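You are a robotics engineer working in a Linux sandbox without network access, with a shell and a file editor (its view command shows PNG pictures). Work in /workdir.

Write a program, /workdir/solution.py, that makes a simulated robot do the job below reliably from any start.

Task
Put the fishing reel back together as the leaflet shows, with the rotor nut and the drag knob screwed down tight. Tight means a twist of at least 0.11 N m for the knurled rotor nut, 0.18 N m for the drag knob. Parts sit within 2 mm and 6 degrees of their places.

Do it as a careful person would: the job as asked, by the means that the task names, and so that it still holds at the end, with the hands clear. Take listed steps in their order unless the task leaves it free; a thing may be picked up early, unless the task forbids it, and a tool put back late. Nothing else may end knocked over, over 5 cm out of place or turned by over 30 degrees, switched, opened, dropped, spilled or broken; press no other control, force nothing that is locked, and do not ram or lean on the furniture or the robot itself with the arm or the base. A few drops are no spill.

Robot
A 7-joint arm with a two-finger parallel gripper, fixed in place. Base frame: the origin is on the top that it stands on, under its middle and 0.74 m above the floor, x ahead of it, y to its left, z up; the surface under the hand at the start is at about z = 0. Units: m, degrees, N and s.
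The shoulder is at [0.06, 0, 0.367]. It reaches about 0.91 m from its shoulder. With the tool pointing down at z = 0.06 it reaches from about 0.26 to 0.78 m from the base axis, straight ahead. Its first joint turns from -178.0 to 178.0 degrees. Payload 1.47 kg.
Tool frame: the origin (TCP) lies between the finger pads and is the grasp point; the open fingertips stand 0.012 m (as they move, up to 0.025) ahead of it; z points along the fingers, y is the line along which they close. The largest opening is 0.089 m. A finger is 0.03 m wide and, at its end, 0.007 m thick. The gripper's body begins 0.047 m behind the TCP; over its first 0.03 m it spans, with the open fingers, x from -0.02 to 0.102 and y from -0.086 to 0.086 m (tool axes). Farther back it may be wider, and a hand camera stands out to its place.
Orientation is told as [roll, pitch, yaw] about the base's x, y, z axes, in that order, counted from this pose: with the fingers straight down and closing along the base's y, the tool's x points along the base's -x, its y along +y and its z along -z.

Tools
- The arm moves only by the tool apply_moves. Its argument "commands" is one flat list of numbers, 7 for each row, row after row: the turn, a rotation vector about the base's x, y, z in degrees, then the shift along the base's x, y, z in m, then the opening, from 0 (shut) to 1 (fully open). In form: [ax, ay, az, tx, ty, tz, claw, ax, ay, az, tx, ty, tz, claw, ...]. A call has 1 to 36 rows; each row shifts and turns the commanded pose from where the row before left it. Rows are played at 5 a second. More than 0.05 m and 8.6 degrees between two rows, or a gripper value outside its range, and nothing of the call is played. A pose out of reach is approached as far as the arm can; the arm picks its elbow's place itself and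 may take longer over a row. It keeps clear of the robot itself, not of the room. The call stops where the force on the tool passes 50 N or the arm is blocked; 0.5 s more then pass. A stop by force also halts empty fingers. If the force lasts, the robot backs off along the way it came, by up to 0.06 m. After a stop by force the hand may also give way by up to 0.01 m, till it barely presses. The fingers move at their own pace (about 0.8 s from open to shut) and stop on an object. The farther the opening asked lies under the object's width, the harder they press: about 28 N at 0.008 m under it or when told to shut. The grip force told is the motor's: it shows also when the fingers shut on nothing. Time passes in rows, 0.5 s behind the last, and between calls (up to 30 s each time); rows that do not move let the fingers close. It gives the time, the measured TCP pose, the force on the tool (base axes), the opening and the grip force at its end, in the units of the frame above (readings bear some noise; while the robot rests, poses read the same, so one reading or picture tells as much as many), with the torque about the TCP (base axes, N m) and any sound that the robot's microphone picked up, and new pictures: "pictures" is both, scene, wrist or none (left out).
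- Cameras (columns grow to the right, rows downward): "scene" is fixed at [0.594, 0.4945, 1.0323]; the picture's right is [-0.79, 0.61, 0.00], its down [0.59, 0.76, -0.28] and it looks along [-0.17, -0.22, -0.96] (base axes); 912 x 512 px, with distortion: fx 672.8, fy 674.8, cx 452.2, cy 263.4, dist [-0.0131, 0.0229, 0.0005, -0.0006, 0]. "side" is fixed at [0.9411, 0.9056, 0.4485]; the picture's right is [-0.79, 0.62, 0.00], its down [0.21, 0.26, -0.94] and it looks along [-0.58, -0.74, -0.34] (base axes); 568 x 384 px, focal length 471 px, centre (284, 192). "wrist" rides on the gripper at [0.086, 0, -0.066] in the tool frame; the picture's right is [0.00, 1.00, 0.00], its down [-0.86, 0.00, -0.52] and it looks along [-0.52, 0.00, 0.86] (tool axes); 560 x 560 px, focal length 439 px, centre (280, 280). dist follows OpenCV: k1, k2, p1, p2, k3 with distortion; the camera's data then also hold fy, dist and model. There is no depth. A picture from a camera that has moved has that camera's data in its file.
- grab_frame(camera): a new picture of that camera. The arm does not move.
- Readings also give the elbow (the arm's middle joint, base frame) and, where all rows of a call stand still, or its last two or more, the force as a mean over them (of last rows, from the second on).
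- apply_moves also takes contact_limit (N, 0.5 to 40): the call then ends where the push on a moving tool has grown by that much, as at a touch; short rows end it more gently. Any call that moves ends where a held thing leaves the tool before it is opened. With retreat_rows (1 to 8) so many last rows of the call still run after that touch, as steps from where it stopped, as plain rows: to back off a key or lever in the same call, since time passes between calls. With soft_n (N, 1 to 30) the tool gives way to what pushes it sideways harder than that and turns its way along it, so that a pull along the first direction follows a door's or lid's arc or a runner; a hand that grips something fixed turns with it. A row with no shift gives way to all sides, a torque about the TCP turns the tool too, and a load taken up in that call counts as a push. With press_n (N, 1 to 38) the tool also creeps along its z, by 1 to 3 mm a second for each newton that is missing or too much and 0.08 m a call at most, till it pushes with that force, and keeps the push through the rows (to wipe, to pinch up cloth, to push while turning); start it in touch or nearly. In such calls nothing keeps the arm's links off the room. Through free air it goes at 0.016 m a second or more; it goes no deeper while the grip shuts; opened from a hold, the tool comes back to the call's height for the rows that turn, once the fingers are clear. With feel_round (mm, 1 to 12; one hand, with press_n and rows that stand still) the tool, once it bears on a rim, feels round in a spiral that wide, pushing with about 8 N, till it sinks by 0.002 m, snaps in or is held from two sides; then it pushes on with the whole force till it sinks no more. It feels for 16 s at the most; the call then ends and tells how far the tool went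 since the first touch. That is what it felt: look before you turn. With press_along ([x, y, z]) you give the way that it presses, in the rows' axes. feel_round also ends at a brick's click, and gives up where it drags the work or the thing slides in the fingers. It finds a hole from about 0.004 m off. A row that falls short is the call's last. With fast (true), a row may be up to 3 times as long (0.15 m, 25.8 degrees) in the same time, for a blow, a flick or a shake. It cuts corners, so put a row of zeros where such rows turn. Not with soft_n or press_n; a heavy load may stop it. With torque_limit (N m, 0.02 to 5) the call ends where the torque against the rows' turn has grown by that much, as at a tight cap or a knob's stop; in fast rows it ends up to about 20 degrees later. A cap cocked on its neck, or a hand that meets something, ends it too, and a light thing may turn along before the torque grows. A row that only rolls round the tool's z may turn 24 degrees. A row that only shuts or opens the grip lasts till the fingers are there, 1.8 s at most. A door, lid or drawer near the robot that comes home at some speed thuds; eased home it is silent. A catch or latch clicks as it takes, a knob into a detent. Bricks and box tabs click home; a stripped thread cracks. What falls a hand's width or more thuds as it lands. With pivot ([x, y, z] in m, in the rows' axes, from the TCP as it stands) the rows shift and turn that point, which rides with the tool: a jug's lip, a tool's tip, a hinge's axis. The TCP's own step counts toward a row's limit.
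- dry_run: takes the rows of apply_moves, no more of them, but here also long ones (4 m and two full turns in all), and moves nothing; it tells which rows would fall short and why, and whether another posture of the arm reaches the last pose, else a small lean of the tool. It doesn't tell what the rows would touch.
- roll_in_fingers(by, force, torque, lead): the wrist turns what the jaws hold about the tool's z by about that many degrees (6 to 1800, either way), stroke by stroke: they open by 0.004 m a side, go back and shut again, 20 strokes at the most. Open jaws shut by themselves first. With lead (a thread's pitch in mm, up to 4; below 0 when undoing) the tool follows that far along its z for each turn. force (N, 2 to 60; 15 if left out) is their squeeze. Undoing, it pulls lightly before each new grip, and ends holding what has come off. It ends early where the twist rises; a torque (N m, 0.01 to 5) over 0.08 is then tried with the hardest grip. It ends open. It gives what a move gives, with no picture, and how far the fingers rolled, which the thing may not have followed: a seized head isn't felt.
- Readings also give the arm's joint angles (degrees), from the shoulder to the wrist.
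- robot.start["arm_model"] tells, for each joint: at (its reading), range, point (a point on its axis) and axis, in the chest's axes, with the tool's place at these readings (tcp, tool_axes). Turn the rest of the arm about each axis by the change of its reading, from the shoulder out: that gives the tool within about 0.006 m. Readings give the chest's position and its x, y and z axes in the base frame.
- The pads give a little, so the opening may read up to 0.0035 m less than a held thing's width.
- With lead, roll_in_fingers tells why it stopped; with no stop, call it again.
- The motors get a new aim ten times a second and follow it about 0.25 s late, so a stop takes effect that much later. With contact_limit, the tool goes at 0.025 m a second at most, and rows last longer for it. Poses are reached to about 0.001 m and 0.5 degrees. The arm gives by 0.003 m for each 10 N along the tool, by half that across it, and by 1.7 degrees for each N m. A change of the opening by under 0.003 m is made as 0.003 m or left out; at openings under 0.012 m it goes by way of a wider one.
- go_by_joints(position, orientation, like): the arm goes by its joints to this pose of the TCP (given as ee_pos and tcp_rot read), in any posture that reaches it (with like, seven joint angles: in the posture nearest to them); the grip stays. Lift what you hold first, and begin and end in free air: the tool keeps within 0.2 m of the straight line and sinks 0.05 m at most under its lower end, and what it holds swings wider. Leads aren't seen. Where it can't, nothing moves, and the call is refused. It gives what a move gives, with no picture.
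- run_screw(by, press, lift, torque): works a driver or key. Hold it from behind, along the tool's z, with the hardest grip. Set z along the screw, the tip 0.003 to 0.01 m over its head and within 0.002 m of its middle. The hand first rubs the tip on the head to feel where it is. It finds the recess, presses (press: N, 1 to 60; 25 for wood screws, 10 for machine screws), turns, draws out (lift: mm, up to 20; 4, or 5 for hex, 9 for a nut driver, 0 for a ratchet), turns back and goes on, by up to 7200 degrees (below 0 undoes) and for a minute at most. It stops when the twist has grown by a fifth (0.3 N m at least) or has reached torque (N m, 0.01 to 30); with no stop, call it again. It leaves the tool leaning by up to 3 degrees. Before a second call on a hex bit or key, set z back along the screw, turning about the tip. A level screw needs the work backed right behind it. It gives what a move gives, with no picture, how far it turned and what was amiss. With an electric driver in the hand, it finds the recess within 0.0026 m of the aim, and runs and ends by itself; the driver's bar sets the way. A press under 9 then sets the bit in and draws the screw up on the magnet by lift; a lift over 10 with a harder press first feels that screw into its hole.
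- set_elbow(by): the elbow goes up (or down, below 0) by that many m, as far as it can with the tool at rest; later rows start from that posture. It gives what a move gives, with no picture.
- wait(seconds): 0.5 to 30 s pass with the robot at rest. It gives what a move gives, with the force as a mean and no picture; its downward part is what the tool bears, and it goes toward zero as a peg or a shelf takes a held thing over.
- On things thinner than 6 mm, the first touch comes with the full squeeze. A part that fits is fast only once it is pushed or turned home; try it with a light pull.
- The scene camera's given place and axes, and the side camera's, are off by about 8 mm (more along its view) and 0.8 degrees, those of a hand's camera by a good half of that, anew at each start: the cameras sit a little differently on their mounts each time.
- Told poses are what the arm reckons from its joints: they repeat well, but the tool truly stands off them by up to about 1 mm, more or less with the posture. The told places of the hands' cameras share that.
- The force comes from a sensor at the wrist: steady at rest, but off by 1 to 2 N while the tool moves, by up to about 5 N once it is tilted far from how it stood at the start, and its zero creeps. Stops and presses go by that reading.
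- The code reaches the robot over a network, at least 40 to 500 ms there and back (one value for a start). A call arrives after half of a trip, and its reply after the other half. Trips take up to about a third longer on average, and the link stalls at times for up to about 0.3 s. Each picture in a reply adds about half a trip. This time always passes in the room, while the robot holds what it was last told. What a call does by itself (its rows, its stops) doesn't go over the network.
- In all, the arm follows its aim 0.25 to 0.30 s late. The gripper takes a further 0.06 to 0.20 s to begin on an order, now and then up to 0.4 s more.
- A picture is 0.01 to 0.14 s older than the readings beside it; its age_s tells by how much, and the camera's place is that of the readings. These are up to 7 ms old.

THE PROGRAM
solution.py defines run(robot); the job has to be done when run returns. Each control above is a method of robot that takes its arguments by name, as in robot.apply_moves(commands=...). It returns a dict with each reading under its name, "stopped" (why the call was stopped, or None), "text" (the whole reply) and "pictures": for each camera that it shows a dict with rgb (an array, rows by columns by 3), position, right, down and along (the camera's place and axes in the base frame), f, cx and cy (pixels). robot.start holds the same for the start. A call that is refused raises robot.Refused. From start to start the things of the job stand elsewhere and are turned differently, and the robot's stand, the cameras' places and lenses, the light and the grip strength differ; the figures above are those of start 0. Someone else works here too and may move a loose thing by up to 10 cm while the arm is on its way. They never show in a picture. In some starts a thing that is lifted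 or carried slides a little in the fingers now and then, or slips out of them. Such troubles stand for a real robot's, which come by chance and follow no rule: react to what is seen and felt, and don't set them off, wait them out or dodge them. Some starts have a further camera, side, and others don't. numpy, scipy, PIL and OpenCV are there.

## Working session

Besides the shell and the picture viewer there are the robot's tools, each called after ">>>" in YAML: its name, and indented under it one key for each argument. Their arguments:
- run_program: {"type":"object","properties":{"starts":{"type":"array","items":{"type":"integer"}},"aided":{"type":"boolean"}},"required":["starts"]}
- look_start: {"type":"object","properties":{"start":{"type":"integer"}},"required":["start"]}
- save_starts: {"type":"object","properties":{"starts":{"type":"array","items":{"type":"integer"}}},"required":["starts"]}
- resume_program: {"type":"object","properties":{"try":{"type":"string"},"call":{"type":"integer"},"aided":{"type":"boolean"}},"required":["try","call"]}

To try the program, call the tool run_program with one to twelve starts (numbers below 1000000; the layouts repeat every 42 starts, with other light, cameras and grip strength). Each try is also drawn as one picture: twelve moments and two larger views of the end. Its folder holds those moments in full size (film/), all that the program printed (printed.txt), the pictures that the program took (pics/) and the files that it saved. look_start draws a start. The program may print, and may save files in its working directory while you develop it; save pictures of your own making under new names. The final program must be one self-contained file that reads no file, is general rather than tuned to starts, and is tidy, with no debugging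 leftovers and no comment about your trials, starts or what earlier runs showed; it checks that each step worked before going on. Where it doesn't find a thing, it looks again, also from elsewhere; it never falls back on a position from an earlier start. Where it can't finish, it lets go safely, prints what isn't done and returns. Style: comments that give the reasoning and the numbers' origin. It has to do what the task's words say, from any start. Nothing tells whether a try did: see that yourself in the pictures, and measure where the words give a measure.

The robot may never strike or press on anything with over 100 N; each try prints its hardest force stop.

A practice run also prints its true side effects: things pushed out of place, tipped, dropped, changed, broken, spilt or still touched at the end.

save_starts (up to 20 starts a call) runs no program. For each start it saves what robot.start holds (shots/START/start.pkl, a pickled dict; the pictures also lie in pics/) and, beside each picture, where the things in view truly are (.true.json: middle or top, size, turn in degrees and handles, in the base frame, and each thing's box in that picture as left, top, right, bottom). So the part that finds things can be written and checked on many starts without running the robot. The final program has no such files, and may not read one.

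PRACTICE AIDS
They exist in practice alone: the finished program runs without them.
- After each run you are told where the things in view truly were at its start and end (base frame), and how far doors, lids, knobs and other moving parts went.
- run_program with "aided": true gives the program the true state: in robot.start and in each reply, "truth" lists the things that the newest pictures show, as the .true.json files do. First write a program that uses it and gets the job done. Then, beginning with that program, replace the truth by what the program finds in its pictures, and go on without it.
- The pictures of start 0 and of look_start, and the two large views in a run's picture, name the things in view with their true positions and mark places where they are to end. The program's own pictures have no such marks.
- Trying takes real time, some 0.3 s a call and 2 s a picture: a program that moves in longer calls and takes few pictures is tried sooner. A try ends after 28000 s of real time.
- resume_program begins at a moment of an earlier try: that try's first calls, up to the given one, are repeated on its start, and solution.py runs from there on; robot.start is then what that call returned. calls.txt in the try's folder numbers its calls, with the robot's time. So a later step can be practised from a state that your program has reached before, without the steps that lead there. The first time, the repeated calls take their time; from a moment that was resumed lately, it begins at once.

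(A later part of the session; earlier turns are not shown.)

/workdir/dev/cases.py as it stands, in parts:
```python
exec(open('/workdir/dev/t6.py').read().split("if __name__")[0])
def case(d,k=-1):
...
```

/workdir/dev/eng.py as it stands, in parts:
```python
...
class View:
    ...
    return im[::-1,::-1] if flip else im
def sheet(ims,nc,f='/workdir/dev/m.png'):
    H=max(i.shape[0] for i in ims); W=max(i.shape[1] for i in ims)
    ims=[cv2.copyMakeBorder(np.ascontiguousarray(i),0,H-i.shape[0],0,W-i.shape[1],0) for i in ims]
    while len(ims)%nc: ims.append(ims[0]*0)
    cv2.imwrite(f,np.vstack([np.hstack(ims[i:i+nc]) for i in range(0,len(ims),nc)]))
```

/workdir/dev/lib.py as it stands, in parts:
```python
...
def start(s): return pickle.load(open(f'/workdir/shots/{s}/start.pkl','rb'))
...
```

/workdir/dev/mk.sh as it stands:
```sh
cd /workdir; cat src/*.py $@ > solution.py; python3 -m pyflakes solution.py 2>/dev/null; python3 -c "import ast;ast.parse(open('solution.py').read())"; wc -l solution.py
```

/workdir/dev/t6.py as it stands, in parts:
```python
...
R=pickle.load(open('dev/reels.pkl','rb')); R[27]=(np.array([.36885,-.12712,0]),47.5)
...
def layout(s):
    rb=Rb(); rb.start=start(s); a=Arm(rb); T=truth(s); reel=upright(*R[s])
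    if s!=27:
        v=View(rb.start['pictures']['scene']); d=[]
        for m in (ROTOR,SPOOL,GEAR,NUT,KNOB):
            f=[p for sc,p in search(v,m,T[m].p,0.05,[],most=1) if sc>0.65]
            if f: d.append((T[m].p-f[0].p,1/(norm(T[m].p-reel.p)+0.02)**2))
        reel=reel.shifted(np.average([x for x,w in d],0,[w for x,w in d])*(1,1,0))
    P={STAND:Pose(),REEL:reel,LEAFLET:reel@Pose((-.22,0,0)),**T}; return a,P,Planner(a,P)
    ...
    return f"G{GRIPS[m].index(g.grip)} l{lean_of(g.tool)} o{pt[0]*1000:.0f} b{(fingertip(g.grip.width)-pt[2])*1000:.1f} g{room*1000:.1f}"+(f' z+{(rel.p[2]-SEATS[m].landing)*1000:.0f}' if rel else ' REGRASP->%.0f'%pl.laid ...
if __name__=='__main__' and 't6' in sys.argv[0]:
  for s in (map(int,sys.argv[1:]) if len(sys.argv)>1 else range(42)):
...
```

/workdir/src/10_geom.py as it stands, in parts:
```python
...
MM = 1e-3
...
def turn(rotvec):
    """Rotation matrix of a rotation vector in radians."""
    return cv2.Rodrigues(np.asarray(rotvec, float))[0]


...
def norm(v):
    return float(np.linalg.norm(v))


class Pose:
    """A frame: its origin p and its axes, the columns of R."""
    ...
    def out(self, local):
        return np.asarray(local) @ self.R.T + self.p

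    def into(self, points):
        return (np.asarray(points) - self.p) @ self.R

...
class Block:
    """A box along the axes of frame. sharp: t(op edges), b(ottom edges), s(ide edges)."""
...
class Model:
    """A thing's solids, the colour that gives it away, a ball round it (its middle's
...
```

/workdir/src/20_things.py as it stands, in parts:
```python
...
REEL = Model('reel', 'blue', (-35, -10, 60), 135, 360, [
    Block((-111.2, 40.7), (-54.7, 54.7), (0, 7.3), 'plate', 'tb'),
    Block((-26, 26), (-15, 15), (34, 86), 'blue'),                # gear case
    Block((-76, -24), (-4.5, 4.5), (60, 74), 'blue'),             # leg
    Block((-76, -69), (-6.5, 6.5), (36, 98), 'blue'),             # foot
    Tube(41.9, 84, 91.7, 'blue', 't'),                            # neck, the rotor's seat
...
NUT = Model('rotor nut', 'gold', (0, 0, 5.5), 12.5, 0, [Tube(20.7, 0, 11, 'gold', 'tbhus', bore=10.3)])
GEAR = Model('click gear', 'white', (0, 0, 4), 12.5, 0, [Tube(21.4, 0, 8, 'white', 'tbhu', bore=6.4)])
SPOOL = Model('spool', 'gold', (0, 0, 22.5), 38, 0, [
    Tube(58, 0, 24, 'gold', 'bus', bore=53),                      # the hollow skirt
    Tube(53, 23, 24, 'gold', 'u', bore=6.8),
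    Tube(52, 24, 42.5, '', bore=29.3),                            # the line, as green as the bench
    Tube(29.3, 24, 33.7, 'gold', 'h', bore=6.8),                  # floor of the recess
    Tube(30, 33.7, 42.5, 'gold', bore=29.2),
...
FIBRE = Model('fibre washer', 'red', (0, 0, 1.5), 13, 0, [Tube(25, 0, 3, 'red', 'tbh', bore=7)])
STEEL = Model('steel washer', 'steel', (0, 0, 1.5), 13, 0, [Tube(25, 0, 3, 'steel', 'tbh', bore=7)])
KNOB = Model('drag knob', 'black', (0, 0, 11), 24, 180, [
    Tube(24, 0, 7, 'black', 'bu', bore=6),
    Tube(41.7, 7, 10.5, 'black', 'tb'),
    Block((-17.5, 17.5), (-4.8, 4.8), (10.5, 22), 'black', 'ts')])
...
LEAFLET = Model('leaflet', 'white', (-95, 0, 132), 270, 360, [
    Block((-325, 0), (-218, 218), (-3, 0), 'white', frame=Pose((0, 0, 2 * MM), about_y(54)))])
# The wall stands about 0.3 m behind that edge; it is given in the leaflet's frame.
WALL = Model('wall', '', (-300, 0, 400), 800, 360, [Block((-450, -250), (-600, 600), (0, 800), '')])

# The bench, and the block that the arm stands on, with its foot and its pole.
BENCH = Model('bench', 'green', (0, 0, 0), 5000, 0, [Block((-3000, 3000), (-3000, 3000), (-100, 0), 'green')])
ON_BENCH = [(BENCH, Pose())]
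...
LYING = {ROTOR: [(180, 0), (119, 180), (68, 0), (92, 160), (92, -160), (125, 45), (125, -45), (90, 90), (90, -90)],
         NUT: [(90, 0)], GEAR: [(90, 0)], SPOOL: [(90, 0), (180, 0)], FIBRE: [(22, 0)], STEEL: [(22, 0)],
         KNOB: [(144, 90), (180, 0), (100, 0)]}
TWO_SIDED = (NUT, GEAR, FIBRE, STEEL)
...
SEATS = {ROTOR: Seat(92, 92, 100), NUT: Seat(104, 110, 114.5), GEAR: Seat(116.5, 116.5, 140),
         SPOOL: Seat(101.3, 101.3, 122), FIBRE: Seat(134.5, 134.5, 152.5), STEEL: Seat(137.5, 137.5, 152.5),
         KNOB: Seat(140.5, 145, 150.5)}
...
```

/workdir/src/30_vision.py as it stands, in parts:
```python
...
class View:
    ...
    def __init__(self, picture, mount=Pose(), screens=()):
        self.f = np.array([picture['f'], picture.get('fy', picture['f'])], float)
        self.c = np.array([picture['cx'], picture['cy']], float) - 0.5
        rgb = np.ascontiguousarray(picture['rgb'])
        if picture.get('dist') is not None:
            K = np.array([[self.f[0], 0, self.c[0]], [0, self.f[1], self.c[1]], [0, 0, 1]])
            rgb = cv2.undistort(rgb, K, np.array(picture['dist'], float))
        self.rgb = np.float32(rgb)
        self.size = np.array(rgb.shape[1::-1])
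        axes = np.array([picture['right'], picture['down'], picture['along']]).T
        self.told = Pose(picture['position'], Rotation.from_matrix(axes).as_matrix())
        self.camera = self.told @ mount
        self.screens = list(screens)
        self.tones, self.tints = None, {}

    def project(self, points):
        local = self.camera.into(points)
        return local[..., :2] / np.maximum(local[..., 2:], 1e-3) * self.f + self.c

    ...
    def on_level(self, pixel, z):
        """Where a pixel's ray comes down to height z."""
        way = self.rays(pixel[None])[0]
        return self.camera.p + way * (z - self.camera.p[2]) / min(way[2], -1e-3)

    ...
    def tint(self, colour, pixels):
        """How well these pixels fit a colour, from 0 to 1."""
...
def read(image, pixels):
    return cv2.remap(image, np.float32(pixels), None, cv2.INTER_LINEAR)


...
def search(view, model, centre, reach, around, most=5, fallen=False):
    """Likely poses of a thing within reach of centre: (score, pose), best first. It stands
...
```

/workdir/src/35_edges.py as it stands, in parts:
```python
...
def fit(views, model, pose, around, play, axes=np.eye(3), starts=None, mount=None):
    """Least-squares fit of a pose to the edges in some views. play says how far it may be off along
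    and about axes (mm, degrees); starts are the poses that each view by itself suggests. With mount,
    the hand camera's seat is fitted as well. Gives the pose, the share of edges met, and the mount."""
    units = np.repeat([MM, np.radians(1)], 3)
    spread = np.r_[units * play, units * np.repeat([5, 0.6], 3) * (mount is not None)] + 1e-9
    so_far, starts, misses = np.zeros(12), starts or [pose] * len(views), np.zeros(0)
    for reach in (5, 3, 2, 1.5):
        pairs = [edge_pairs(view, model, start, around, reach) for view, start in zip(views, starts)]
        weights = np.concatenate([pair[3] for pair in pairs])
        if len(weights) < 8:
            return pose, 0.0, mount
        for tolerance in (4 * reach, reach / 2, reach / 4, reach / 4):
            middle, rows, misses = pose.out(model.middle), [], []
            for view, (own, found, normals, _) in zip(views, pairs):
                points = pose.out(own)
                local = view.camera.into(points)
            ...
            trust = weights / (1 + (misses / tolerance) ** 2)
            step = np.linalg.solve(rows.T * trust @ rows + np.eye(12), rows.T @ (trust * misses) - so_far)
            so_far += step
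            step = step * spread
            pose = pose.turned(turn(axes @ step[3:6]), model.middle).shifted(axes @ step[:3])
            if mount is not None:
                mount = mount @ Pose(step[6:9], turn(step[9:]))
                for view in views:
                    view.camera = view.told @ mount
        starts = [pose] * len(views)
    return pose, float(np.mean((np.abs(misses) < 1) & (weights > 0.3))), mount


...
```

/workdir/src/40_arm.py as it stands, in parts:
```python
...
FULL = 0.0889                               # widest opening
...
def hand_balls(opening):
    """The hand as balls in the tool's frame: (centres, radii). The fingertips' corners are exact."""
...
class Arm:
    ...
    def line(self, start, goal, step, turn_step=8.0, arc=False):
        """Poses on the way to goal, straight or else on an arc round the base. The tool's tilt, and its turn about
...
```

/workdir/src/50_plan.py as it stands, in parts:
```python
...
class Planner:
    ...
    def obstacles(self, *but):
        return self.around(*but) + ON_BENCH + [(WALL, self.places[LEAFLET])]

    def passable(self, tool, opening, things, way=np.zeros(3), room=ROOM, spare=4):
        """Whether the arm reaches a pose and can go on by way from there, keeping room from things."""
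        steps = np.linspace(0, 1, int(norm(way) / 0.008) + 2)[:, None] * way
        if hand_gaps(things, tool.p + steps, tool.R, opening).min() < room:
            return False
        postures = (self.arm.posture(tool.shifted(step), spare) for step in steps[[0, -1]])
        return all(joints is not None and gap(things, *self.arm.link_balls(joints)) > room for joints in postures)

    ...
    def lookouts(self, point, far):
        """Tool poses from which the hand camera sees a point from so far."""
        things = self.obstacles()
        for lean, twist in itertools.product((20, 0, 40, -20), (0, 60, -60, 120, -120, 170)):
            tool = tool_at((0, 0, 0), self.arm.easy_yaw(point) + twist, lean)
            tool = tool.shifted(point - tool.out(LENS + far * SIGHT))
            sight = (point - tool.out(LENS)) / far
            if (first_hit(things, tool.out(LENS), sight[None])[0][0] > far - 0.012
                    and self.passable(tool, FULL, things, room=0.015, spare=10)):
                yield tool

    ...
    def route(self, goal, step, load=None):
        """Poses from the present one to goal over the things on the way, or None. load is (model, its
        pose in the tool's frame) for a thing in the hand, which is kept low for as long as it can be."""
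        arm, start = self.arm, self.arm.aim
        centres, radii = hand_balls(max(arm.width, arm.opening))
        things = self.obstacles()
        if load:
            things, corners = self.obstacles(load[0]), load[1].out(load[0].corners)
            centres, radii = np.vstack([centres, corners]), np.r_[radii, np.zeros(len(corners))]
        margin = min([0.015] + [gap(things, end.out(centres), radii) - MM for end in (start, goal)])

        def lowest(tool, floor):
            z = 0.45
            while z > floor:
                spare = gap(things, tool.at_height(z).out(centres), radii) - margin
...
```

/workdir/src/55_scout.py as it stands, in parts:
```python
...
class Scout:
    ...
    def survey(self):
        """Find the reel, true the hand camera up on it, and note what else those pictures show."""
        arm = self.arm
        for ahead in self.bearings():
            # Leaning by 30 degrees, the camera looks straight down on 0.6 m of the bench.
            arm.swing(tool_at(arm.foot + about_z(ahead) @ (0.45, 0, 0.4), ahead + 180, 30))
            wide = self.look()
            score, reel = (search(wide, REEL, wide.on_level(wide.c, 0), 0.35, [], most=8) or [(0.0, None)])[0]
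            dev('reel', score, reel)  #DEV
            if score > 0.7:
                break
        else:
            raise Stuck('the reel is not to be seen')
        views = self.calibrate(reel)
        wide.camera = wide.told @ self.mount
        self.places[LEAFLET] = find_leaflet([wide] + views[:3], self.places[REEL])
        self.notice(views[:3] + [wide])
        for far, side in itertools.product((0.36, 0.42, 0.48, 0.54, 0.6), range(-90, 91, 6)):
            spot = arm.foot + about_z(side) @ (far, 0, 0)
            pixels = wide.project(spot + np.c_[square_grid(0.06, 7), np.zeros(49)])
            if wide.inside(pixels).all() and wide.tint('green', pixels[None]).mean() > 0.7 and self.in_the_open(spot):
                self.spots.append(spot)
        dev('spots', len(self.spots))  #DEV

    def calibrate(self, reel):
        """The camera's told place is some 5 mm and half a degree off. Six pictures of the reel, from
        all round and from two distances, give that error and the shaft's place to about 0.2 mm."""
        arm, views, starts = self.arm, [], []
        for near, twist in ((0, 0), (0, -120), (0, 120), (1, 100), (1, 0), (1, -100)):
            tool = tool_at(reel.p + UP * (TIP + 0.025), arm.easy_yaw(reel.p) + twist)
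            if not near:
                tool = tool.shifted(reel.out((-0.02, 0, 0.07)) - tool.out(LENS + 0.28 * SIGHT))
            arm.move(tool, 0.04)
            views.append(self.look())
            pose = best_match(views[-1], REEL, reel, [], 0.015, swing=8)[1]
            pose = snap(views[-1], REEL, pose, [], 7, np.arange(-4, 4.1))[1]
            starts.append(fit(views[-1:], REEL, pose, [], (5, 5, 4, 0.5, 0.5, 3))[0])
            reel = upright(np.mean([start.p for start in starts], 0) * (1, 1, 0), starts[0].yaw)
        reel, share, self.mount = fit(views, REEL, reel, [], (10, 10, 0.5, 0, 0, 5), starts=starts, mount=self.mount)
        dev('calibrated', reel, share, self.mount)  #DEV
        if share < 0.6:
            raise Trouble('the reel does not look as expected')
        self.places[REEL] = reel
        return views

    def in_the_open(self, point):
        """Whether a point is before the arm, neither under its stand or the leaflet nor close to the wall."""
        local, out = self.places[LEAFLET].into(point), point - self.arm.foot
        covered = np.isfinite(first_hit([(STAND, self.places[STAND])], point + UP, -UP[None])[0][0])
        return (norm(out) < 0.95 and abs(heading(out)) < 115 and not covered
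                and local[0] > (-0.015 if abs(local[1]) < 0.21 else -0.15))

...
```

```bash
cd /workdir && cat dev/t6.py | head -20; python3 - <<'E'
exec(open('/workdir/dev/t6.py').read().split("if __name__")[0])
im=np.full((700,1500,3),255,np.uint8); im2=im.copy()
def put(im,p,c,r=4): cv2.circle(im,(int(750+p[1]*1000),int(380+p[0]*1000)),r,c,-1 if r<10 else 1)
for s in range(42):
    a,P,pl=layout(s); v=View(start(s)['pictures']['scene']); v.tint('red',np.zeros((1,1,2))); m=cv2.GaussianBlur(v.tints['red'],(0,0),9)
    L=P[LEAFLET]; R=P[REEL]
    if m.max()>0.35:
        y,x=np.unravel_index(m.argmax(),m.shape); p=v.on_level(np.array([x,y],float),.05); put(im,R.into(p),(0,0,255),45); put(im2,L.into(p)-(.15,0,0),(0,0,255),45)
    for k in SEATS: put(im,R.into(P[k].p),(0,120,0)); put(im2,L.into(P[k].p)-(.15,0,0),(0,120,0))
    put(im,R.into(a.foot),(0,0,0),6); put(im2,L.into(a.foot)-(.15,0,0),(0,0,0),6)
    for y in np.linspace(-.21,.21,30): put(im,R.into(L.out((0,y,0))),(255,150,0),1); put(im2,(-.15,y),(255,150,0),1)
for i in (im,im2):
    for k in range(-7,8): cv2.line(i,(750+k*100,0),(750+k*100,700),(200,200,200) if k else (0,0,0)); cv2.line(i,(0,380+k*100),(1500,380+k*100),(200,200,200) if k else (0,0,0))
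cv2.imwrite('dev/m.png',cv2.resize(np.vstack([im,im2]),None,fx=.7,fy=.7,interpolation=cv2.INTER_AREA))
E
```

```text
exec(open('/workdir/dev/lib.py').read())
R=pickle.load(open('dev/reels.pkl','rb')); R[27]=(np.array([.36885,-.12712,0]),47.5)
class Rb: pass
def lean_of(t): return round(np.degrees(np.arcsin(-(about_z(-yaw_of(t))@t.R[:,2])[0])))
def layout(s):
    rb=Rb(); rb.start=start(s); a=Arm(rb); T=truth(s); reel=upright(*R[s])
    if s!=27:
        v=View(rb.start['pictures']['scene']); d=[]
        for m in (ROTOR,SPOOL,GEAR,NUT,KNOB):
            f=[p for sc,p in search(v,m,T[m].p,0.05,[],most=1) if sc>0.65]
            if f: d.append((T[m].p-f[0].p,1/(norm(T[m].p-reel.p)+0.02)**2))
        reel=reel.shifted(np.average([x for x,w in d],0,[w for x,w in d])*(1,1,0))
    P={STAND:Pose(),REEL:reel,LEAFLET:reel@Pose((-.22,0,0)),**T}; return a,P,Planner(a,P)
def descr(pl,g):
    m=g.part; rel=pl.release(m,g.grip,g.held); room=hand_gaps(pl.obstacles(m),g.tool.p,g.tool.R,g.opening); pt=g.held.out(UP*g.grip.level)
    return f"G{GRIPS[m].index(g.grip)} l{lean_of(g.tool)} o{pt[0]*1000:.0f} b{(fingertip(g.grip.width)-pt[2])*1000:.1f} g{room*1000:.1f}"+(f' z+{(rel.p[2]-SEATS[m].landing)*1000:.0f}' if rel else ' REGRASP->%.0f'%pl.laid_down(m,g.grip,g.held)[0][1].tilt)+(' UP' if g.way is UP else '')+(' feel' if g.feel else '')
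if __name__=='__main__' and 't6' in sys.argv[0]:
  for s in (map(int,sys.argv[1:]) if len(sys.argv)>1 else range(42)):
    a,P,pl=layout(s); o=f'{s}:'; t0=time.time()
    for m in SEATS:Traceback (most recent call last):
  File "<stdin>", line 5, in <module>
  File "<string>", line 6, in layout
TypeError: 'Pose' object is not subscriptable
```

View /workdir/dev/m.png

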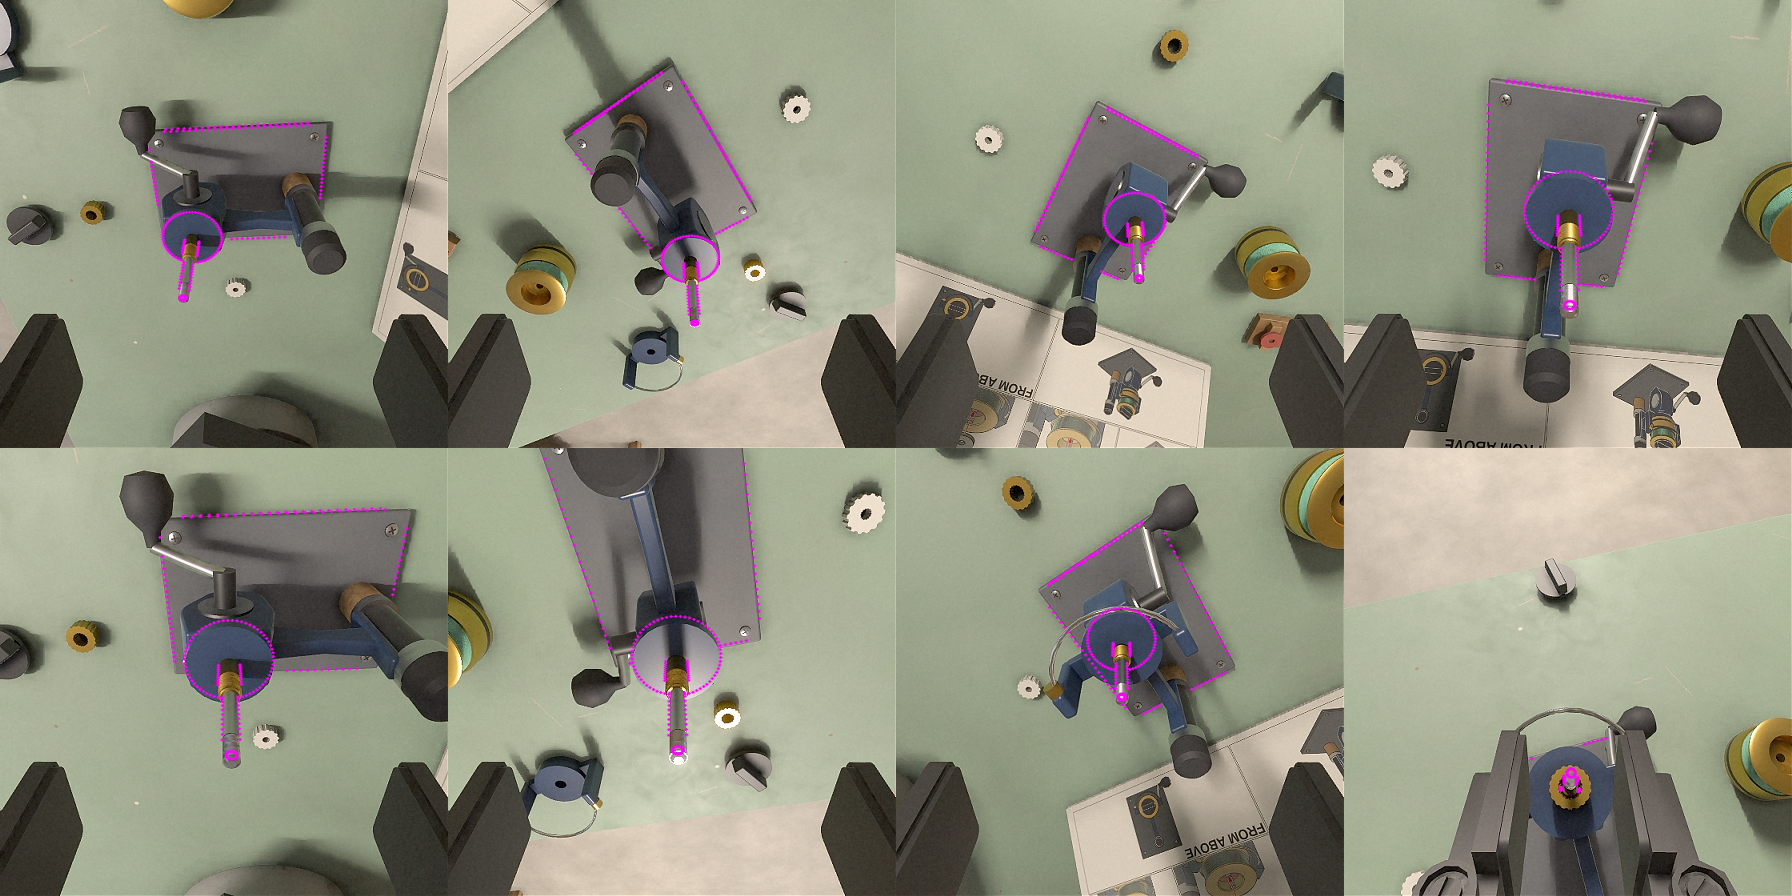

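```bash
cd /workdir && python3 - <<'E'
exec(open('/workdir/dev/t6.py').read().split("if __name__")[0])
im=np.full((700,1500,3),255,np.uint8); im2=im.copy()
def put(im,p,c,r=4): cv2.circle(im,(int(750+p[1]*1000),int(380+p[0]*1000)),r,c,-1 if r<10 else 1)
for s in range(42):
    a,P,pl=layout(s); v=View(start(s)['pictures']['scene']); v.tint('red',np.zeros((1,1,2))); m=cv2.GaussianBlur(v.tints['red'],(0,0),9)
    L=P[LEAFLET]; Q=P[REEL]
    if m.max()>0.25:
        y,x=np.unravel_index(m.argmax(),m.shape); p=v.on_level(np.array([x,y],float),.05); put(im,Q.into(p),(0,0,255),45); put(im2,L.into(p)-(.15,0,0),(0,0,255),45)
    for k in SEATS: put(im,Q.into(P[k].p),(0,120,0)); put(im2,L.into(P[k].p)-(.15,0,0),(0,120,0))
    put(im,Q.into(a.foot),(0,0,0),6); put(im2,L.into(a.foot)-(.15,0,0),(0,0,0),6)
    for y in np.linspace(-.21,.21,30): put(im,Q.into(L.out((0,y,0))),(255,150,0),1); put(im2,(-.15,y),(255,150,0),1)
for i in (im,im2):
    for k in range(-7,8): cv2.line(i,(750+k*100,0),(750+k*100,700),(200,200,200) if k else (0,0,0)); cv2.line(i,(0,380+k*100),(1500,380+k*100),(200,200,200) if k else (0,0,0))
cv2.imwrite('dev/m.png',cv2.resize(np.vstack([im,im2]),None,fx=.6,fy=.6,interpolation=cv2.INTER_AREA))
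E
```

```text
(no output)
```

View /workdir/dev/m.png

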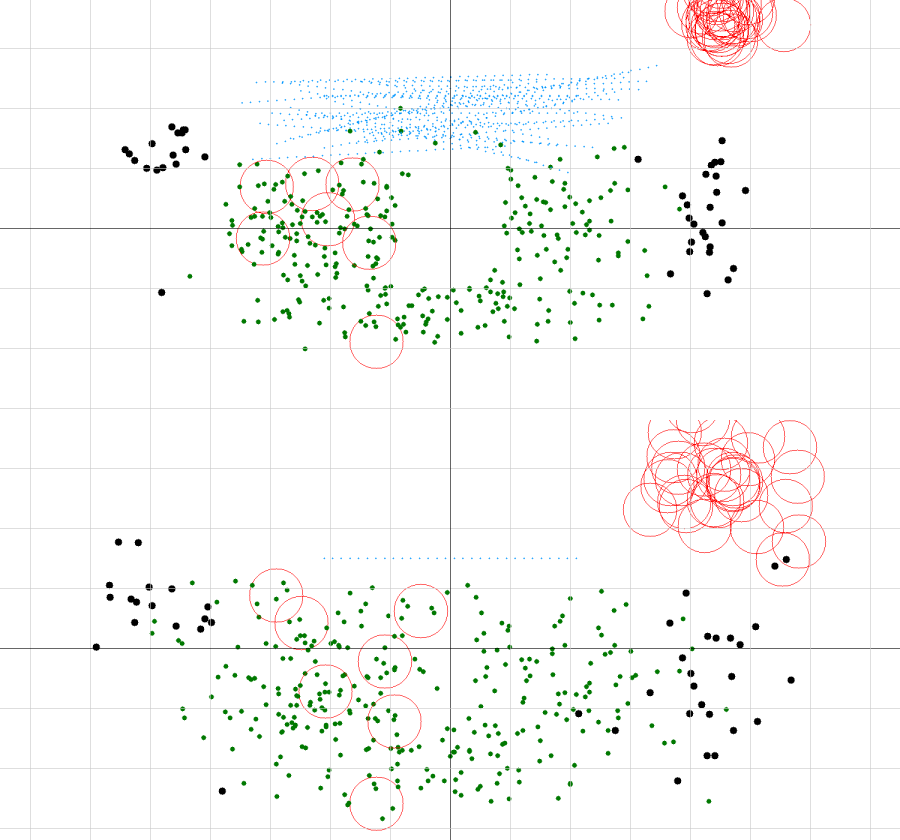

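```bash
cd /workdir && python3 - <<'E'
import re
def sub(p,a,b):
    s=open(p).read(); assert s.count(a)==1,(p,a,s.count(a)); open(p,'w').write(s.replace(a,b))
sub('src/20_things.py',"""WALL = Model('wall', '', (-300, 0, 400), 800, 360, [Block((-450, -250), (-600, 600), (0, 800), '')])
""","""WALL = Model('wall', '', (-300, 0, 400), 800, 360, [Block((-450, -250), (-600, 600), (0, 800), '')])
# Other things, such as an oil can, stand along the back of the bench. That strip, in the reel's frame, is kept out of.
BACK = Model('back of the bench', '', (-385, 0, 100), 950, 360, [Block((-500, -270), (-900, 900), (0, 200), '')])
""")
sub('src/20_things.py',"""         NUT: [(90, 0)], GEAR: [(90, 0)], SPOOL: [(90, 0), (180, 0)], FIBRE: [(22, 0)], STEEL: [(22, 0)],
         KNOB: [(144, 90), (180, 0), (100, 0)]}""","""         NUT: [(90, 0)], GEAR: [(90, 0)], SPOOL: [(90, 0), (180, 0)], KNOB: [(144, 90), (180, 0), (100, 0)],
         FIBRE: [(22, 0), (90, 0)], STEEL: [(22, 0), (90, 0)]}""")
sub('src/50_plan.py',"[(WALL, self.places[LEAFLET])]","[(WALL, self.places[LEAFLET]), (BACK, self.places[REEL])]")
sub('src/55_scout.py','''neither under its stand or the leaflet nor close to the wall."""''','''neither under its stand or the leaflet nor at the back of the bench."""''')
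sub('src/55_scout.py',"""                and local[0] > (-0.015 if abs(local[1]) < 0.21 else -0.15))""","""                and (local[0] > -0.015 if abs(local[1]) < 0.21 else self.places[REEL].into(point)[0] > -0.25))""")
sub('src/55_scout.py',"""        reel, share, self.mount = fit(views, REEL, reel, [], (10, 10, 0.5, 0, 0, 5), starts=starts, mount=self.mount)
""","""        play = (10, 10, 0.5, 0, 0, 5)
        fits = [fit(views, REEL, reel, [], play, starts=starts, mount=self.mount)]
        for by in (0, -4, -8, 4):
            # Shifted (mm) and tipped so that the plate stays put in the pictures, the camera may fit the shaft better.
            reel, mount = fits[0][0], fits[0][2] @ Pose((0, by * MM, 0), turn([by * MM / 0.29, 0, 0]))
            for _ in range(2):
                reel, share, mount = fit(views, REEL, reel, [], play, mount=mount)
            fits.append((reel, share, mount))
        reel, share, self.mount = max(fits, key=lambda found: found[1])
""")
sub('src/55_scout.py',"""        wide.camera = wide.told @ self.mount
""","""        for view in [wide] + views:
            view.remount(self.mount)
""")
sub('src/30_vision.py',"""        self.camera = self.told @ mount
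        self.screens = list(screens)
        self.tones, self.tints = None, {}
""","""        self.camera = self.told @ mount
        self.screens = list(screens)
        self.tones, self.tints = None, {}

    def remount(self, mount):
        self.camera = self.told @ mount
""")
sub('src/35_edges.py',"""    for reach in (5, 3, 2, 1.5):
        pairs""","""    for view in views if mount else ():
        view.remount(mount)
    for reach in (5, 3, 2, 1.5):
        pairs""")
sub('src/35_edges.py',"""                    view.camera = view.told @ mount
""","""                    view.remount(mount)
""")
sub('src/50_plan.py','''        """Tool poses from which the hand camera sees a point from so far."""''','''        """Tool poses from which the hand camera sees a point from so far, with nothing between the fingers."""''')
sub('src/50_plan.py',"""                    and self.passable(tool, FULL, things, room=0.015, spare=10)):""","""                    and all(self.passable(tool, opening, things, room=0.015, spare=10) for opening in (FULL, 0.02))):""")
sub('src/50_plan.py',"""        centres, radii = hand_balls(max(arm.width, arm.opening))
        things = self.obstacles()
""","""        openings = [arm.width] if load else np.linspace(arm.width, arm.opening, 3)      # the fingers move on the way
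        centres, radii = map(np.concatenate, zip(*map(hand_balls, openings)))
        things = self.obstacles()
""")
E
cat > dev/slips.py <<'E'
import sys,re,glob,numpy as np
for d in sys.argv[1:]:
    try: L=open(d+'/log.txt').read().split('\n')
    except Exception: continue
    for l in L:
        if ' calibrated ' in l: reel=np.array([float(x) for x in re.search(r'<(\S+) (\S+) (\S+)',l).groups()])
        if ' down ' in l and 'set down' not in l and 'TROUBLE' not in l and 'TEXT' not in l and '<' in l: g=np.array([float(x) for x in re.search(r'<(\S+) (\S+) (\S+)',l).groups()]); part=' '.join(l.split()[2:4])
        if ' gripped ' in l: t0=float(l.split()[0])
        if 'TROUBLE' in l and ('left the tool' in l or 'slipped' in l):
            p=np.array([float(x) for x in re.search(r'<(\S+) (\S+) (\S+)',l).groups()]); print(d[5:],part[:12],'dt %.1f'%(float(l.split()[0])-t0),'up %.0f along %.0f toshaft %.0f'%(p[2]-g[2],np.linalg.norm((p-g)[:2]),np.linalg.norm((p-reel)[:2])))
E
python3 dev/slips.py runs/02[2468]_* runs/029* runs/032*
```

```text
022_start110 click gear dt 4.2 up 114 along 62 toshaft 86
022_start119 rotor None dt 4.2 up 55 along 39 toshaft 97
022_start119 rotor nut dt 1.6 up 50 along 0 toshaft 174
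024_start100 spool None dt 5.0 up 55 along 63 toshaft 203
024_start121 rotor nut dt 1.9 up 55 along 1 toshaft 289
024_start86 drag knob dt 8.5 up 160 along 317 toshaft 47
024_start86 drag knob dt 2.0 up 56 along 35 toshaft 214
024_start86 drag knob dt 3.7 up 53 along 40 toshaft 188
024_start90 rotor nut dt 4.4 up 142 along 38 toshaft 108
024_start90 drag knob dt 5.3 up 116 along 106 toshaft 87
026_start131 spool None dt 3.4 up 55 along 1 toshaft 130
026_start135 steel washer dt 4.2 up 142 along 50 toshaft 72
026_start136 rotor nut dt 2.1 up 54 along 0 toshaft 117
026_start140 rotor None dt 4.1 up 55 along 55 toshaft 104
026_start143 spool None dt 4.6 up 101 along 71 toshaft 102
026_start143 drag knob dt 6.8 up 158 along 207 toshaft 60
026_start143 drag knob dt 6.8 up 49 along 71 toshaft 165
028_start144 rotor nut dt 4.9 up 86 along 75 toshaft 109
028_start144 rotor nut dt 4.7 up 147 along 71 toshaft 60
028_start149 rotor None dt 2.0 up 55 along 0 toshaft 201
028_start149 rotor nut dt 4.4 up 142 along 68 toshaft 52
028_start151 spool None dt 1.7 up 55 along 0 toshaft 125
028_start151 spool None dt 2.6 up 55 along 1 toshaft 249
028_start155 click gear dt 3.5 up 56 along 35 toshaft 216
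028_start155 spool None dt 4.7 up 149 along 88 toshaft 69
028_start157 spool None dt 1.8 up 54 along 0 toshaft 247
029_start165 rotor nut dt 4.6 up 143 along 24 toshaft 55
029_start166 rotor nut dt 1.2 up 20 along 6 toshaft 214
029_start166 rotor nut dt 1.6 up 38 along 11 toshaft 207
029_start168 spool None dt 9.1 up 53 along 73 toshaft 228
029_start169 rotor None dt 1.4 up 42 along 1 toshaft 179
029_start171 rotor nut dt 1.6 up 38 along 5 toshaft 275
029_start173 rotor None dt 4.6 up 86 along 35 toshaft 81
029_start173 steel washer dt 2.3 up 55 along 1 toshaft 166
032_start159 fibre washer dt 66.7 up 102 along 208 toshaft 84
032_start159 fibre washer dt 182.2 up 110 along 231 toshaft 85
032_start173 rotor None dt 5.0 up 169 along 47 toshaft 35
032_start174 spool None dt 2.0 up 53 along 34 toshaft 208
```

```bash
cd /workdir && (python3 dev/t6b.py $(seq 0 20) > /tmp/a0 2>&1 & python3 dev/t6b.py $(seq 21 41) > /tmp/a1 2>&1; wait); cat /tmp/a0 /tmp/a1 | grep -v '^[0-9]*: [0-9]*s$' | cut -c1-200; sh dev/mk.sh dev/hooks.py
```

```text
2: asher(r=0.81 G0 l40 o-8 b2.0 g3.6 z+15 j5=49 end [66. 47.]) 9s
6: asher(r=0.79 G0 l48 o-11 b2.0 g5.2 z+14 j5=61 end [81. 36.]) 7s
8: spool(r=0.20 G0 l-8 o-0 b13.0 g19.2 z+12 j5=-33 end [ 45. -11.]) 8s
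11: asher(r=0.21 G0 l-16 o-0 b2.0 g3.8 z+18 j5=66 end [-11.   4.]) asher(r=0.16 G0 l-16 o11 b2.0 g4.9 z+12 j5=68 end [-28.  10.]) 50s
16: steel w!!(r=0.81) REST:l24 asher(r=0.81 G0 l32 o-8 b2.0 g4.3 z+15 j5=40 end [-81.  23.]) 9s
26: asher(r=0.79 G0 l32 o-8 b2.0 g4.3 z+15 j5=39 end [68. 52.]) 8s
37:  knob(r=0.80 G0 l32 o-8 b2.3 g4.0 z+0 j5=-6 end [ 33. -16.]) 6s
38: asher(r=0.82 G0 l40 o-8 b2.0 g3.6 z+15 j5=47 end [68. 15.]) 8s
1921 solution.py
```

>>> run_program:
  starts: [177,178,179,180,181,182,184,194,205,206,212,216]

```text
start 177: the program ran to its end; ended at 624 s after 268 calls; force stops 0; side effects: none; picture: runs/033_start177/film.png
truly, at the start (base frame, m): reel rotor middle [0.627, 0.372, 0.021], turned -68.0 degrees; click gear middle [0.553, 0.181, 0.004], turned 133.0 degrees; reel spool middle [0.515, 0.278, 0.023], turned 154.0 degrees; fiber drag washer middle [0.688, 0.249, 0.02], turned 169.0 degrees; steel drag washer middle [0.739, 0.239, 0.02], turned 169.0 degrees; knurled rotor nut middle [0.316, 0.079, 0.006], turned 64.0 degrees; drag knob middle [0.307, 0.223, 0.011], turned 173.0 degrees; leaflet middle [0.376, -0.138, 0.133], turned -148.0 degrees
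truly, at the end (base frame, m): reel rotor middle [0.416, 0.172, 0.113], turned -165.0 degrees; click gear middle [0.418, 0.165, 0.12], turned -44.0 degrees; reel spool middle [0.418, 0.165, 0.124], turned -38.0 degrees; fiber drag washer middle [0.418, 0.165, 0.136], turned -51.0 degrees; steel drag washer middle [0.418, 0.165, 0.139], turned -47.0 degrees; knurled rotor nut middle [0.418, 0.165, 0.11], turned 79.0 degrees; drag knob middle [0.418, 0.165, 0.152], turned -47.0 degrees; leaflet middle [0.376, -0.138, 0.133], turned -148.0 degrees; washer rest middle [0.713, 0.244, 0.009], turned 169.0 degrees

start 178: the program ran to its end; ended at 21 s after 14 calls; force stops 0; side effects: none; picture: runs/033_start178/film.png
truly, at the start (base frame, m): reel rotor middle [0.235, 0.15, 0.021], turned -84.0 degrees; click gear middle [0.106, 0.466, 0.004], turned 11.0 degrees; reel spool middle [0.025, 0.417, 0.023], turned 131.0 degrees; fiber drag washer middle [0.094, 0.344, 0.02], turned 121.0 degrees; steel drag washer middle [0.121, 0.299, 0.02], turned 121.0 degrees; knurled rotor nut middle [0.058, 0.651, 0.006], turned 40.0 degrees; drag knob middle [0.154, 0.637, 0.011], turned 152.0 degrees; leaflet middle [-0.179, 0.538, 0.133], turned 98.0 degrees; washer rest middle [0.108, 0.322, 0.009], turned 121.0 degrees
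truly, at the end (base frame, m): reel rotor middle [0.235, 0.15, 0.021], turned -84.0 degrees; click gear middle [0.106, 0.466, 0.004], turned 11.0 degrees; reel spool middle [0.025, 0.417, 0.023], turned 131.0 degrees; fiber drag washer middle [0.094, 0.344, 0.02], turned 121.0 degrees; steel drag washer middle [0.121, 0.299, 0.02], turned 121.0 degrees; knurled rotor nut middle [0.058, 0.651, 0.006], turned 40.0 degrees; drag knob middle [0.154, 0.637, 0.011], turned 152.0 degrees; leaflet middle [-0.179, 0.538, 0.133], turned 98.0 degrees; washer rest middle [0.108, 0.322, 0.009], turned 121.0 degrees
Stopped: the reel is not to be seen. Not done: rotor, rotor nut, click gear, spool, fibre washer, steel washer, drag knob.

start 179: the program ran to its end; ended at 661 s after 293 calls; force stops 0; side effects: none; picture: runs/033_start179/film.png
truly, at the start (base frame, m): reel rotor middle [0.608, 0.186, 0.021], turned -58.0 degrees; click gear middle [0.347, -0.058, 0.004], turned -25.0 degrees; reel spool middle [0.574, 0.068, 0.023], turned 69.0 degrees; fiber drag washer middle [0.267, 0.05, 0.02], turned 16.0 degrees; steel drag washer middle [0.217, 0.036, 0.02], turned 16.0 degrees; knurled rotor nut middle [0.636, 0.102, 0.006], turned 149.0 degrees; drag knob middle [0.661, 0.352, 0.011], turned -77.0 degrees
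truly, at the end (base frame, m): reel rotor middle [0.499, 0.158, 0.113], turned 40.0 degrees; click gear middle [0.493, 0.164, 0.12], turned 170.0 degrees; reel spool middle [0.493, 0.164, 0.124], turned -138.0 degrees; fiber drag washer middle [0.493, 0.164, 0.136], turned -119.0 degrees; steel drag washer middle [0.494, 0.164, 0.139], turned -115.0 degrees; knurled rotor nut middle [0.493, 0.164, 0.11], turned 158.0 degrees; drag knob middle [0.493, 0.164, 0.152], turned 100.0 degrees; leaflet middle [0.32, 0.356, 0.133], turned 30.0 degrees; washer rest middle [0.243, 0.043, 0.009], turned 16.0 degrees

start 180: the program ran to its end; ended at 578 s after 279 calls; force stops 0; side effects: none; picture: runs/033_start180/film.png
truly, at the start (base frame, m): reel rotor middle [0.289, -0.145, 0.021], turned -6.0 degrees; click gear middle [0.622, -0.153, 0.004], turned 55.0 degrees; reel spool middle [0.446, 0.074, 0.023], turned -140.0 degrees; fiber drag washer middle [0.689, -0.208, 0.02], turned -173.0 degrees; steel drag washer middle [0.74, -0.202, 0.02], turned -173.0 degrees; knurled rotor nut middle [0.459, -0.04, 0.006], turned 4.0 degrees; drag knob middle [0.28, 0.002, 0.011], turned 80.0 degrees; leaflet middle [0.262, -0.368, 0.133], turned 148.0 degrees
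truly, at the end (base frame, m): reel rotor middle [0.486, -0.134, 0.113], turned 150.0 degrees; click gear middle [0.482, -0.141, 0.12], turned -144.0 degrees; reel spool middle [0.482, -0.141, 0.124], turned -9.0 degrees; fiber drag washer middle [0.483, -0.141, 0.136], turned 56.0 degrees; steel drag washer middle [0.482, -0.141, 0.139], turned 32.0 degrees; knurled rotor nut middle [0.483, -0.142, 0.11], turned -12.0 degrees; drag knob middle [0.483, -0.142, 0.152], turned -104.0 degrees; washer rest middle [0.715, -0.205, 0.009], turned -173.0 degrees; leaflet middle [0.262, -0.368, 0.133], turned 148.0 degrees

start 181: the program ran to its end; ended at 659 s after 289 calls; force stops 0; side effects: none; picture: runs/033_start181/film.png
truly, at the start (base frame, m): reel rotor middle [0.368, 0.204, 0.021], turned 38.0 degrees; click gear middle [0.533, 0.144, 0.004], turned 28.0 degrees; reel spool middle [0.531, 0.621, 0.023], turned 68.0 degrees; fiber drag washer middle [0.325, 0.122, 0.02], turned 36.0 degrees; steel drag washer middle [0.283, 0.092, 0.02], turned 36.0 degrees; knurled rotor nut middle [0.476, 0.15, 0.006], turned 49.0 degrees; drag knob middle [0.62, 0.308, 0.011], turned -60.0 degrees; washer rest middle [0.304, 0.107, 0.009], turned 36.0 degrees
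truly, at the end (base frame, m): reel rotor middle [0.456, 0.304, 0.113], turned 52.0 degrees; click gear middle [0.45, 0.309, 0.12], turned -148.0 degrees; reel spool middle [0.45, 0.308, 0.124], turned -141.0 degrees; fiber drag washer middle [0.45, 0.308, 0.136], turned -75.0 degrees; steel drag washer middle [0.45, 0.309, 0.139], turned -101.0 degrees; knurled rotor nut middle [0.45, 0.309, 0.11], turned 70.0 degrees; drag knob middle [0.45, 0.309, 0.152], turned 144.0 degrees; washer rest middle [0.304, 0.107, 0.009], turned 36.0 degrees; leaflet middle [0.262, 0.606, 0.133], turned 49.0 degrees

start 182: the program ran to its end; ended at 599 s after 289 calls; force stops 0; side effects: none; picture: runs/033_start182/film.png
truly, at the start (base frame, m): reel rotor middle [0.608, -0.008, 0.021], turned -46.0 degrees; click gear middle [0.487, 0.018, 0.004], turned -74.0 degrees; reel spool middle [0.811, 0.018, 0.023], turned 174.0 degrees; fiber drag washer middle [0.304, 0.139, 0.02], turned 25.0 degrees; steel drag washer middle [0.256, 0.118, 0.02], turned 25.0 degrees; knurled rotor nut middle [0.7, 0.171, 0.006], turned 111.0 degrees; drag knob middle [0.753, 0.17, 0.011], turned 9.0 degrees; leaflet middle [0.545, 0.379, 0.133], turned -14.0 degrees
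truly, at the end (base frame, m): reel rotor middle [0.531, 0.124, 0.113], turned 0.0 degrees; click gear middle [0.53, 0.132, 0.12], turned 108.0 degrees; reel spool middle [0.53, 0.132, 0.124], turned -14.0 degrees; fiber drag washer middle [0.53, 0.132, 0.136], turned 105.0 degrees; steel drag washer middle [0.53, 0.132, 0.139], turned 111.0 degrees; knurled rotor nut middle [0.53, 0.132, 0.11], turned 111.0 degrees; drag knob middle [0.53, 0.132, 0.152], turned -151.0 degrees; leaflet middle [0.545, 0.379, 0.133], turned -14.0 degrees; washer rest middle [0.28, 0.129, 0.009], turned 25.0 degrees

start 184: the program ran to its end; ended at 664 s after 291 calls; force stops 0; side effects: none; picture: runs/033_start184/film.png
truly, at the start (base frame, m): reel rotor middle [0.617, 0.055, 0.021], turned -123.0 degrees; click gear middle [0.693, 0.158, 0.004], turned 142.0 degrees; reel spool middle [0.234, 0.095, 0.023], turned -164.0 degrees; fiber drag washer middle [0.773, 0.246, 0.02], turned -172.0 degrees; steel drag washer middle [0.825, 0.253, 0.02], turned -172.0 degrees; knurled rotor nut middle [0.626, 0.149, 0.006], turned -1.0 degrees; drag knob middle [0.455, 0.224, 0.011], turned 12.0 degrees; leaflet middle [0.58, -0.19, 0.133], turned -168.0 degrees
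truly, at the end (base frame, m): reel rotor middle [0.502, 0.111, 0.113], turned 178.0 degrees; click gear middle [0.502, 0.103, 0.12], turned -59.0 degrees; reel spool middle [0.502, 0.103, 0.124], turned -19.0 degrees; fiber drag washer middle [0.502, 0.103, 0.136], turned -68.0 degrees; steel drag washer middle [0.502, 0.103, 0.139], turned -12.0 degrees; knurled rotor nut middle [0.502, 0.103, 0.11], turned -10.0 degrees; drag knob middle [0.502, 0.103, 0.152], turned -162.0 degrees; leaflet middle [0.58, -0.19, 0.133], turned -168.0 degrees; washer rest middle [0.764, 0.237, 0.009], turned -172.0 degrees

start 194: the program ran to its end; ended at 713 s after 294 calls; force stops 0; side effects: none; picture: runs/033_start194/film.png
truly, at the start (base frame, m): reel rotor middle [0.51, 0.422, 0.021], turned 77.0 degrees; click gear middle [0.372, 0.482, 0.004], turned -146.0 degrees; reel spool middle [0.216, 0.275, 0.023], turned 96.0 degrees; fiber drag washer middle [0.544, 0.557, 0.02], turned -156.0 degrees; steel drag washer middle [0.592, 0.578, 0.02], turned -156.0 degrees; knurled rotor nut middle [0.014, 0.24, 0.006], turned -138.0 degrees; drag knob middle [0.305, 0.18, 0.011], turned 16.0 degrees
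truly, at the end (base frame, m): reel rotor middle [0.351, 0.341, 0.113], turned -136.0 degrees; click gear middle [0.357, 0.335, 0.12], turned 0.0 degrees; reel spool middle [0.357, 0.335, 0.124], turned -122.0 degrees; fiber drag washer middle [0.357, 0.336, 0.136], turned -49.0 degrees; steel drag washer middle [0.357, 0.336, 0.139], turned -49.0 degrees; knurled rotor nut middle [0.357, 0.335, 0.11], turned 176.0 degrees; drag knob middle [0.357, 0.335, 0.152], turned -172.0 degrees; leaflet middle [0.674, 0.19, 0.133], turned -135.0 degrees; washer rest middle [0.567, 0.567, 0.009], turned -157.0 degrees
Trying again: stopped in row 6: the held thing left the tool; the commanded pose is now the measured one.

start 205: the program ran to its end; ended at 720 s after 324 calls; force stops 0; side effects: none; picture: runs/033_start205/film.png
truly, at the start (base frame, m): reel rotor middle [0.525, 0.213, 0.021], turned -142.0 degrees; click gear middle [0.294, 0.175, 0.004], turned 160.0 degrees; reel spool middle [0.561, 0.427, 0.023], turned -133.0 degrees; fiber drag washer middle [0.373, 0.105, 0.02], turned 25.0 degrees; steel drag washer middle [0.325, 0.083, 0.02], turned 25.0 degrees; knurled rotor nut middle [0.502, 0.08, 0.006], turned -49.0 degrees; drag knob middle [0.658, 0.536, 0.011], turned 114.0 degrees; leaflet middle [0.197, 0.426, 0.133], turned 45.0 degrees; washer rest middle [0.349, 0.094, 0.009], turned 25.0 degrees
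truly, at the end (base frame, m): reel rotor middle [0.45, 0.282, 0.113], turned 59.0 degrees; click gear middle [0.442, 0.287, 0.12], turned -30.0 degrees; reel spool middle [0.442, 0.287, 0.124], turned -24.0 degrees; fiber drag washer middle [0.443, 0.287, 0.136], turned -97.0 degrees; steel drag washer middle [0.442, 0.287, 0.139], turned -93.0 degrees; knurled rotor nut middle [0.442, 0.287, 0.11], turned -25.0 degrees; drag knob middle [0.442, 0.287, 0.152], turned -2.0 degrees; leaflet middle [0.197, 0.426, 0.133], turned 45.0 degrees; washer rest middle [0.349, 0.094, 0.009], turned 25.0 degrees
Trying again: stopped in row 11: the held thing left the tool; the commanded pose is now the measured one.

start 206: the program ran to its end; ended at 662 s after 274 calls; force stops 0; side effects: none; picture: runs/033_start206/film.png
truly, at the start (base frame, m): reel rotor middle [0.693, 0.269, 0.021], turned 134.0 degrees; click gear middle [0.636, 0.105, 0.004], turned -169.0 degrees; reel spool middle [0.214, 0.144, 0.023], turned 89.0 degrees; fiber drag washer middle [0.822, 0.122, 0.02], turned 161.0 degrees; steel drag washer middle [0.872, 0.104, 0.02], turned 161.0 degrees; knurled rotor nut middle [0.466, 0.291, 0.006], turned -167.0 degrees; drag knob middle [0.339, 0.225, 0.011], turned -169.0 degrees
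truly, at the end (base frame, m): reel rotor middle [0.497, 0.123, 0.113], turned -177.0 degrees; click gear middle [0.498, 0.115, 0.12], turned -7.0 degrees; reel spool middle [0.498, 0.115, 0.124], turned -148.0 degrees; fiber drag washer middle [0.498, 0.115, 0.136], turned -73.0 degrees; steel drag washer middle [0.498, 0.115, 0.139], turned -72.0 degrees; knurled rotor nut middle [0.498, 0.115, 0.11], turned 175.0 degrees; drag knob middle [0.498, 0.115, 0.152], turned 5.0 degrees; leaflet middle [0.451, -0.188, 0.133], turned 175.0 degrees; washer rest middle [0.846, 0.113, 0.009], turned 160.0 degrees

start 212: the program ran to its end; ended at 718 s after 313 calls; force stops 0; side effects: none; picture: runs/033_start212/film.png
truly, at the start (base frame, m): reel rotor middle [0.571, 0.295, 0.021], turned 163.0 degrees; click gear middle [0.419, 0.302, 0.004], turned -137.0 degrees; reel spool middle [0.412, 0.132, 0.023], turned 45.0 degrees; fiber drag washer middle [0.754, 0.311, 0.02], turned -178.0 degrees; steel drag washer middle [0.806, 0.312, 0.02], turned -178.0 degrees; knurled rotor nut middle [0.46, 0.068, 0.006], turned 111.0 degrees; drag knob middle [0.237, -0.062, 0.011], turned 86.0 degrees
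truly, at the end (base frame, m): reel rotor middle [0.48, 0.212, 0.113], turned -145.0 degrees; click gear middle [0.484, 0.205, 0.12], turned -4.0 degrees; reel spool middle [0.484, 0.205, 0.124], turned -173.0 degrees; fiber drag washer middle [0.484, 0.205, 0.136], turned -72.0 degrees; steel drag washer middle [0.484, 0.205, 0.139], turned -71.0 degrees; drag knob middle [0.484, 0.205, 0.152], turned -39.0 degrees; leaflet middle [0.661, -0.042, 0.133], turned -133.0 degrees; washer rest middle [0.779, 0.312, 0.009], turned -179.0 degrees
Trying again: stopped in row 1: the held thing left the tool; the commanded pose is now the measured one.
Trying again: the fingers missed the spool.

start 216: the program ran to its end; ended at 753 s after 299 calls; force stops 0; side effects: none; picture: runs/033_start216/film.png
truly, at the start (base frame, m): reel rotor middle [0.479, 0.356, 0.021], turned 57.0 degrees; click gear middle [0.55, 0.414, 0.004], turned -155.0 degrees; reel spool middle [0.328, 0.147, 0.023], turned 117.0 degrees; fiber drag washer middle [0.694, 0.376, 0.02], turned -158.0 degrees; steel drag washer middle [0.742, 0.396, 0.02], turned -158.0 degrees; knurled rotor nut middle [0.521, 0.094, 0.006], turned -168.0 degrees; drag knob middle [0.281, 0.077, 0.011], turned 136.0 degrees
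truly, at the end (base frame, m): reel rotor middle [0.422, 0.212, 0.113], turned -147.0 degrees; click gear middle [0.426, 0.204, 0.12], turned -14.0 degrees; reel spool middle [0.426, 0.204, 0.124], turned -54.0 degrees; fiber drag washer middle [0.427, 0.204, 0.136], turned -60.0 degrees; steel drag washer middle [0.426, 0.204, 0.139], turned -58.0 degrees; knurled rotor nut middle [0.426, 0.204, 0.11], turned 119.0 degrees; drag knob middle [0.426, 0.204, 0.152], turned -12.0 degrees; leaflet middle [0.523, -0.101, 0.133], turned -138.0 degrees; washer rest middle [0.718, 0.386, 0.009], turned -158.0 degrees
```

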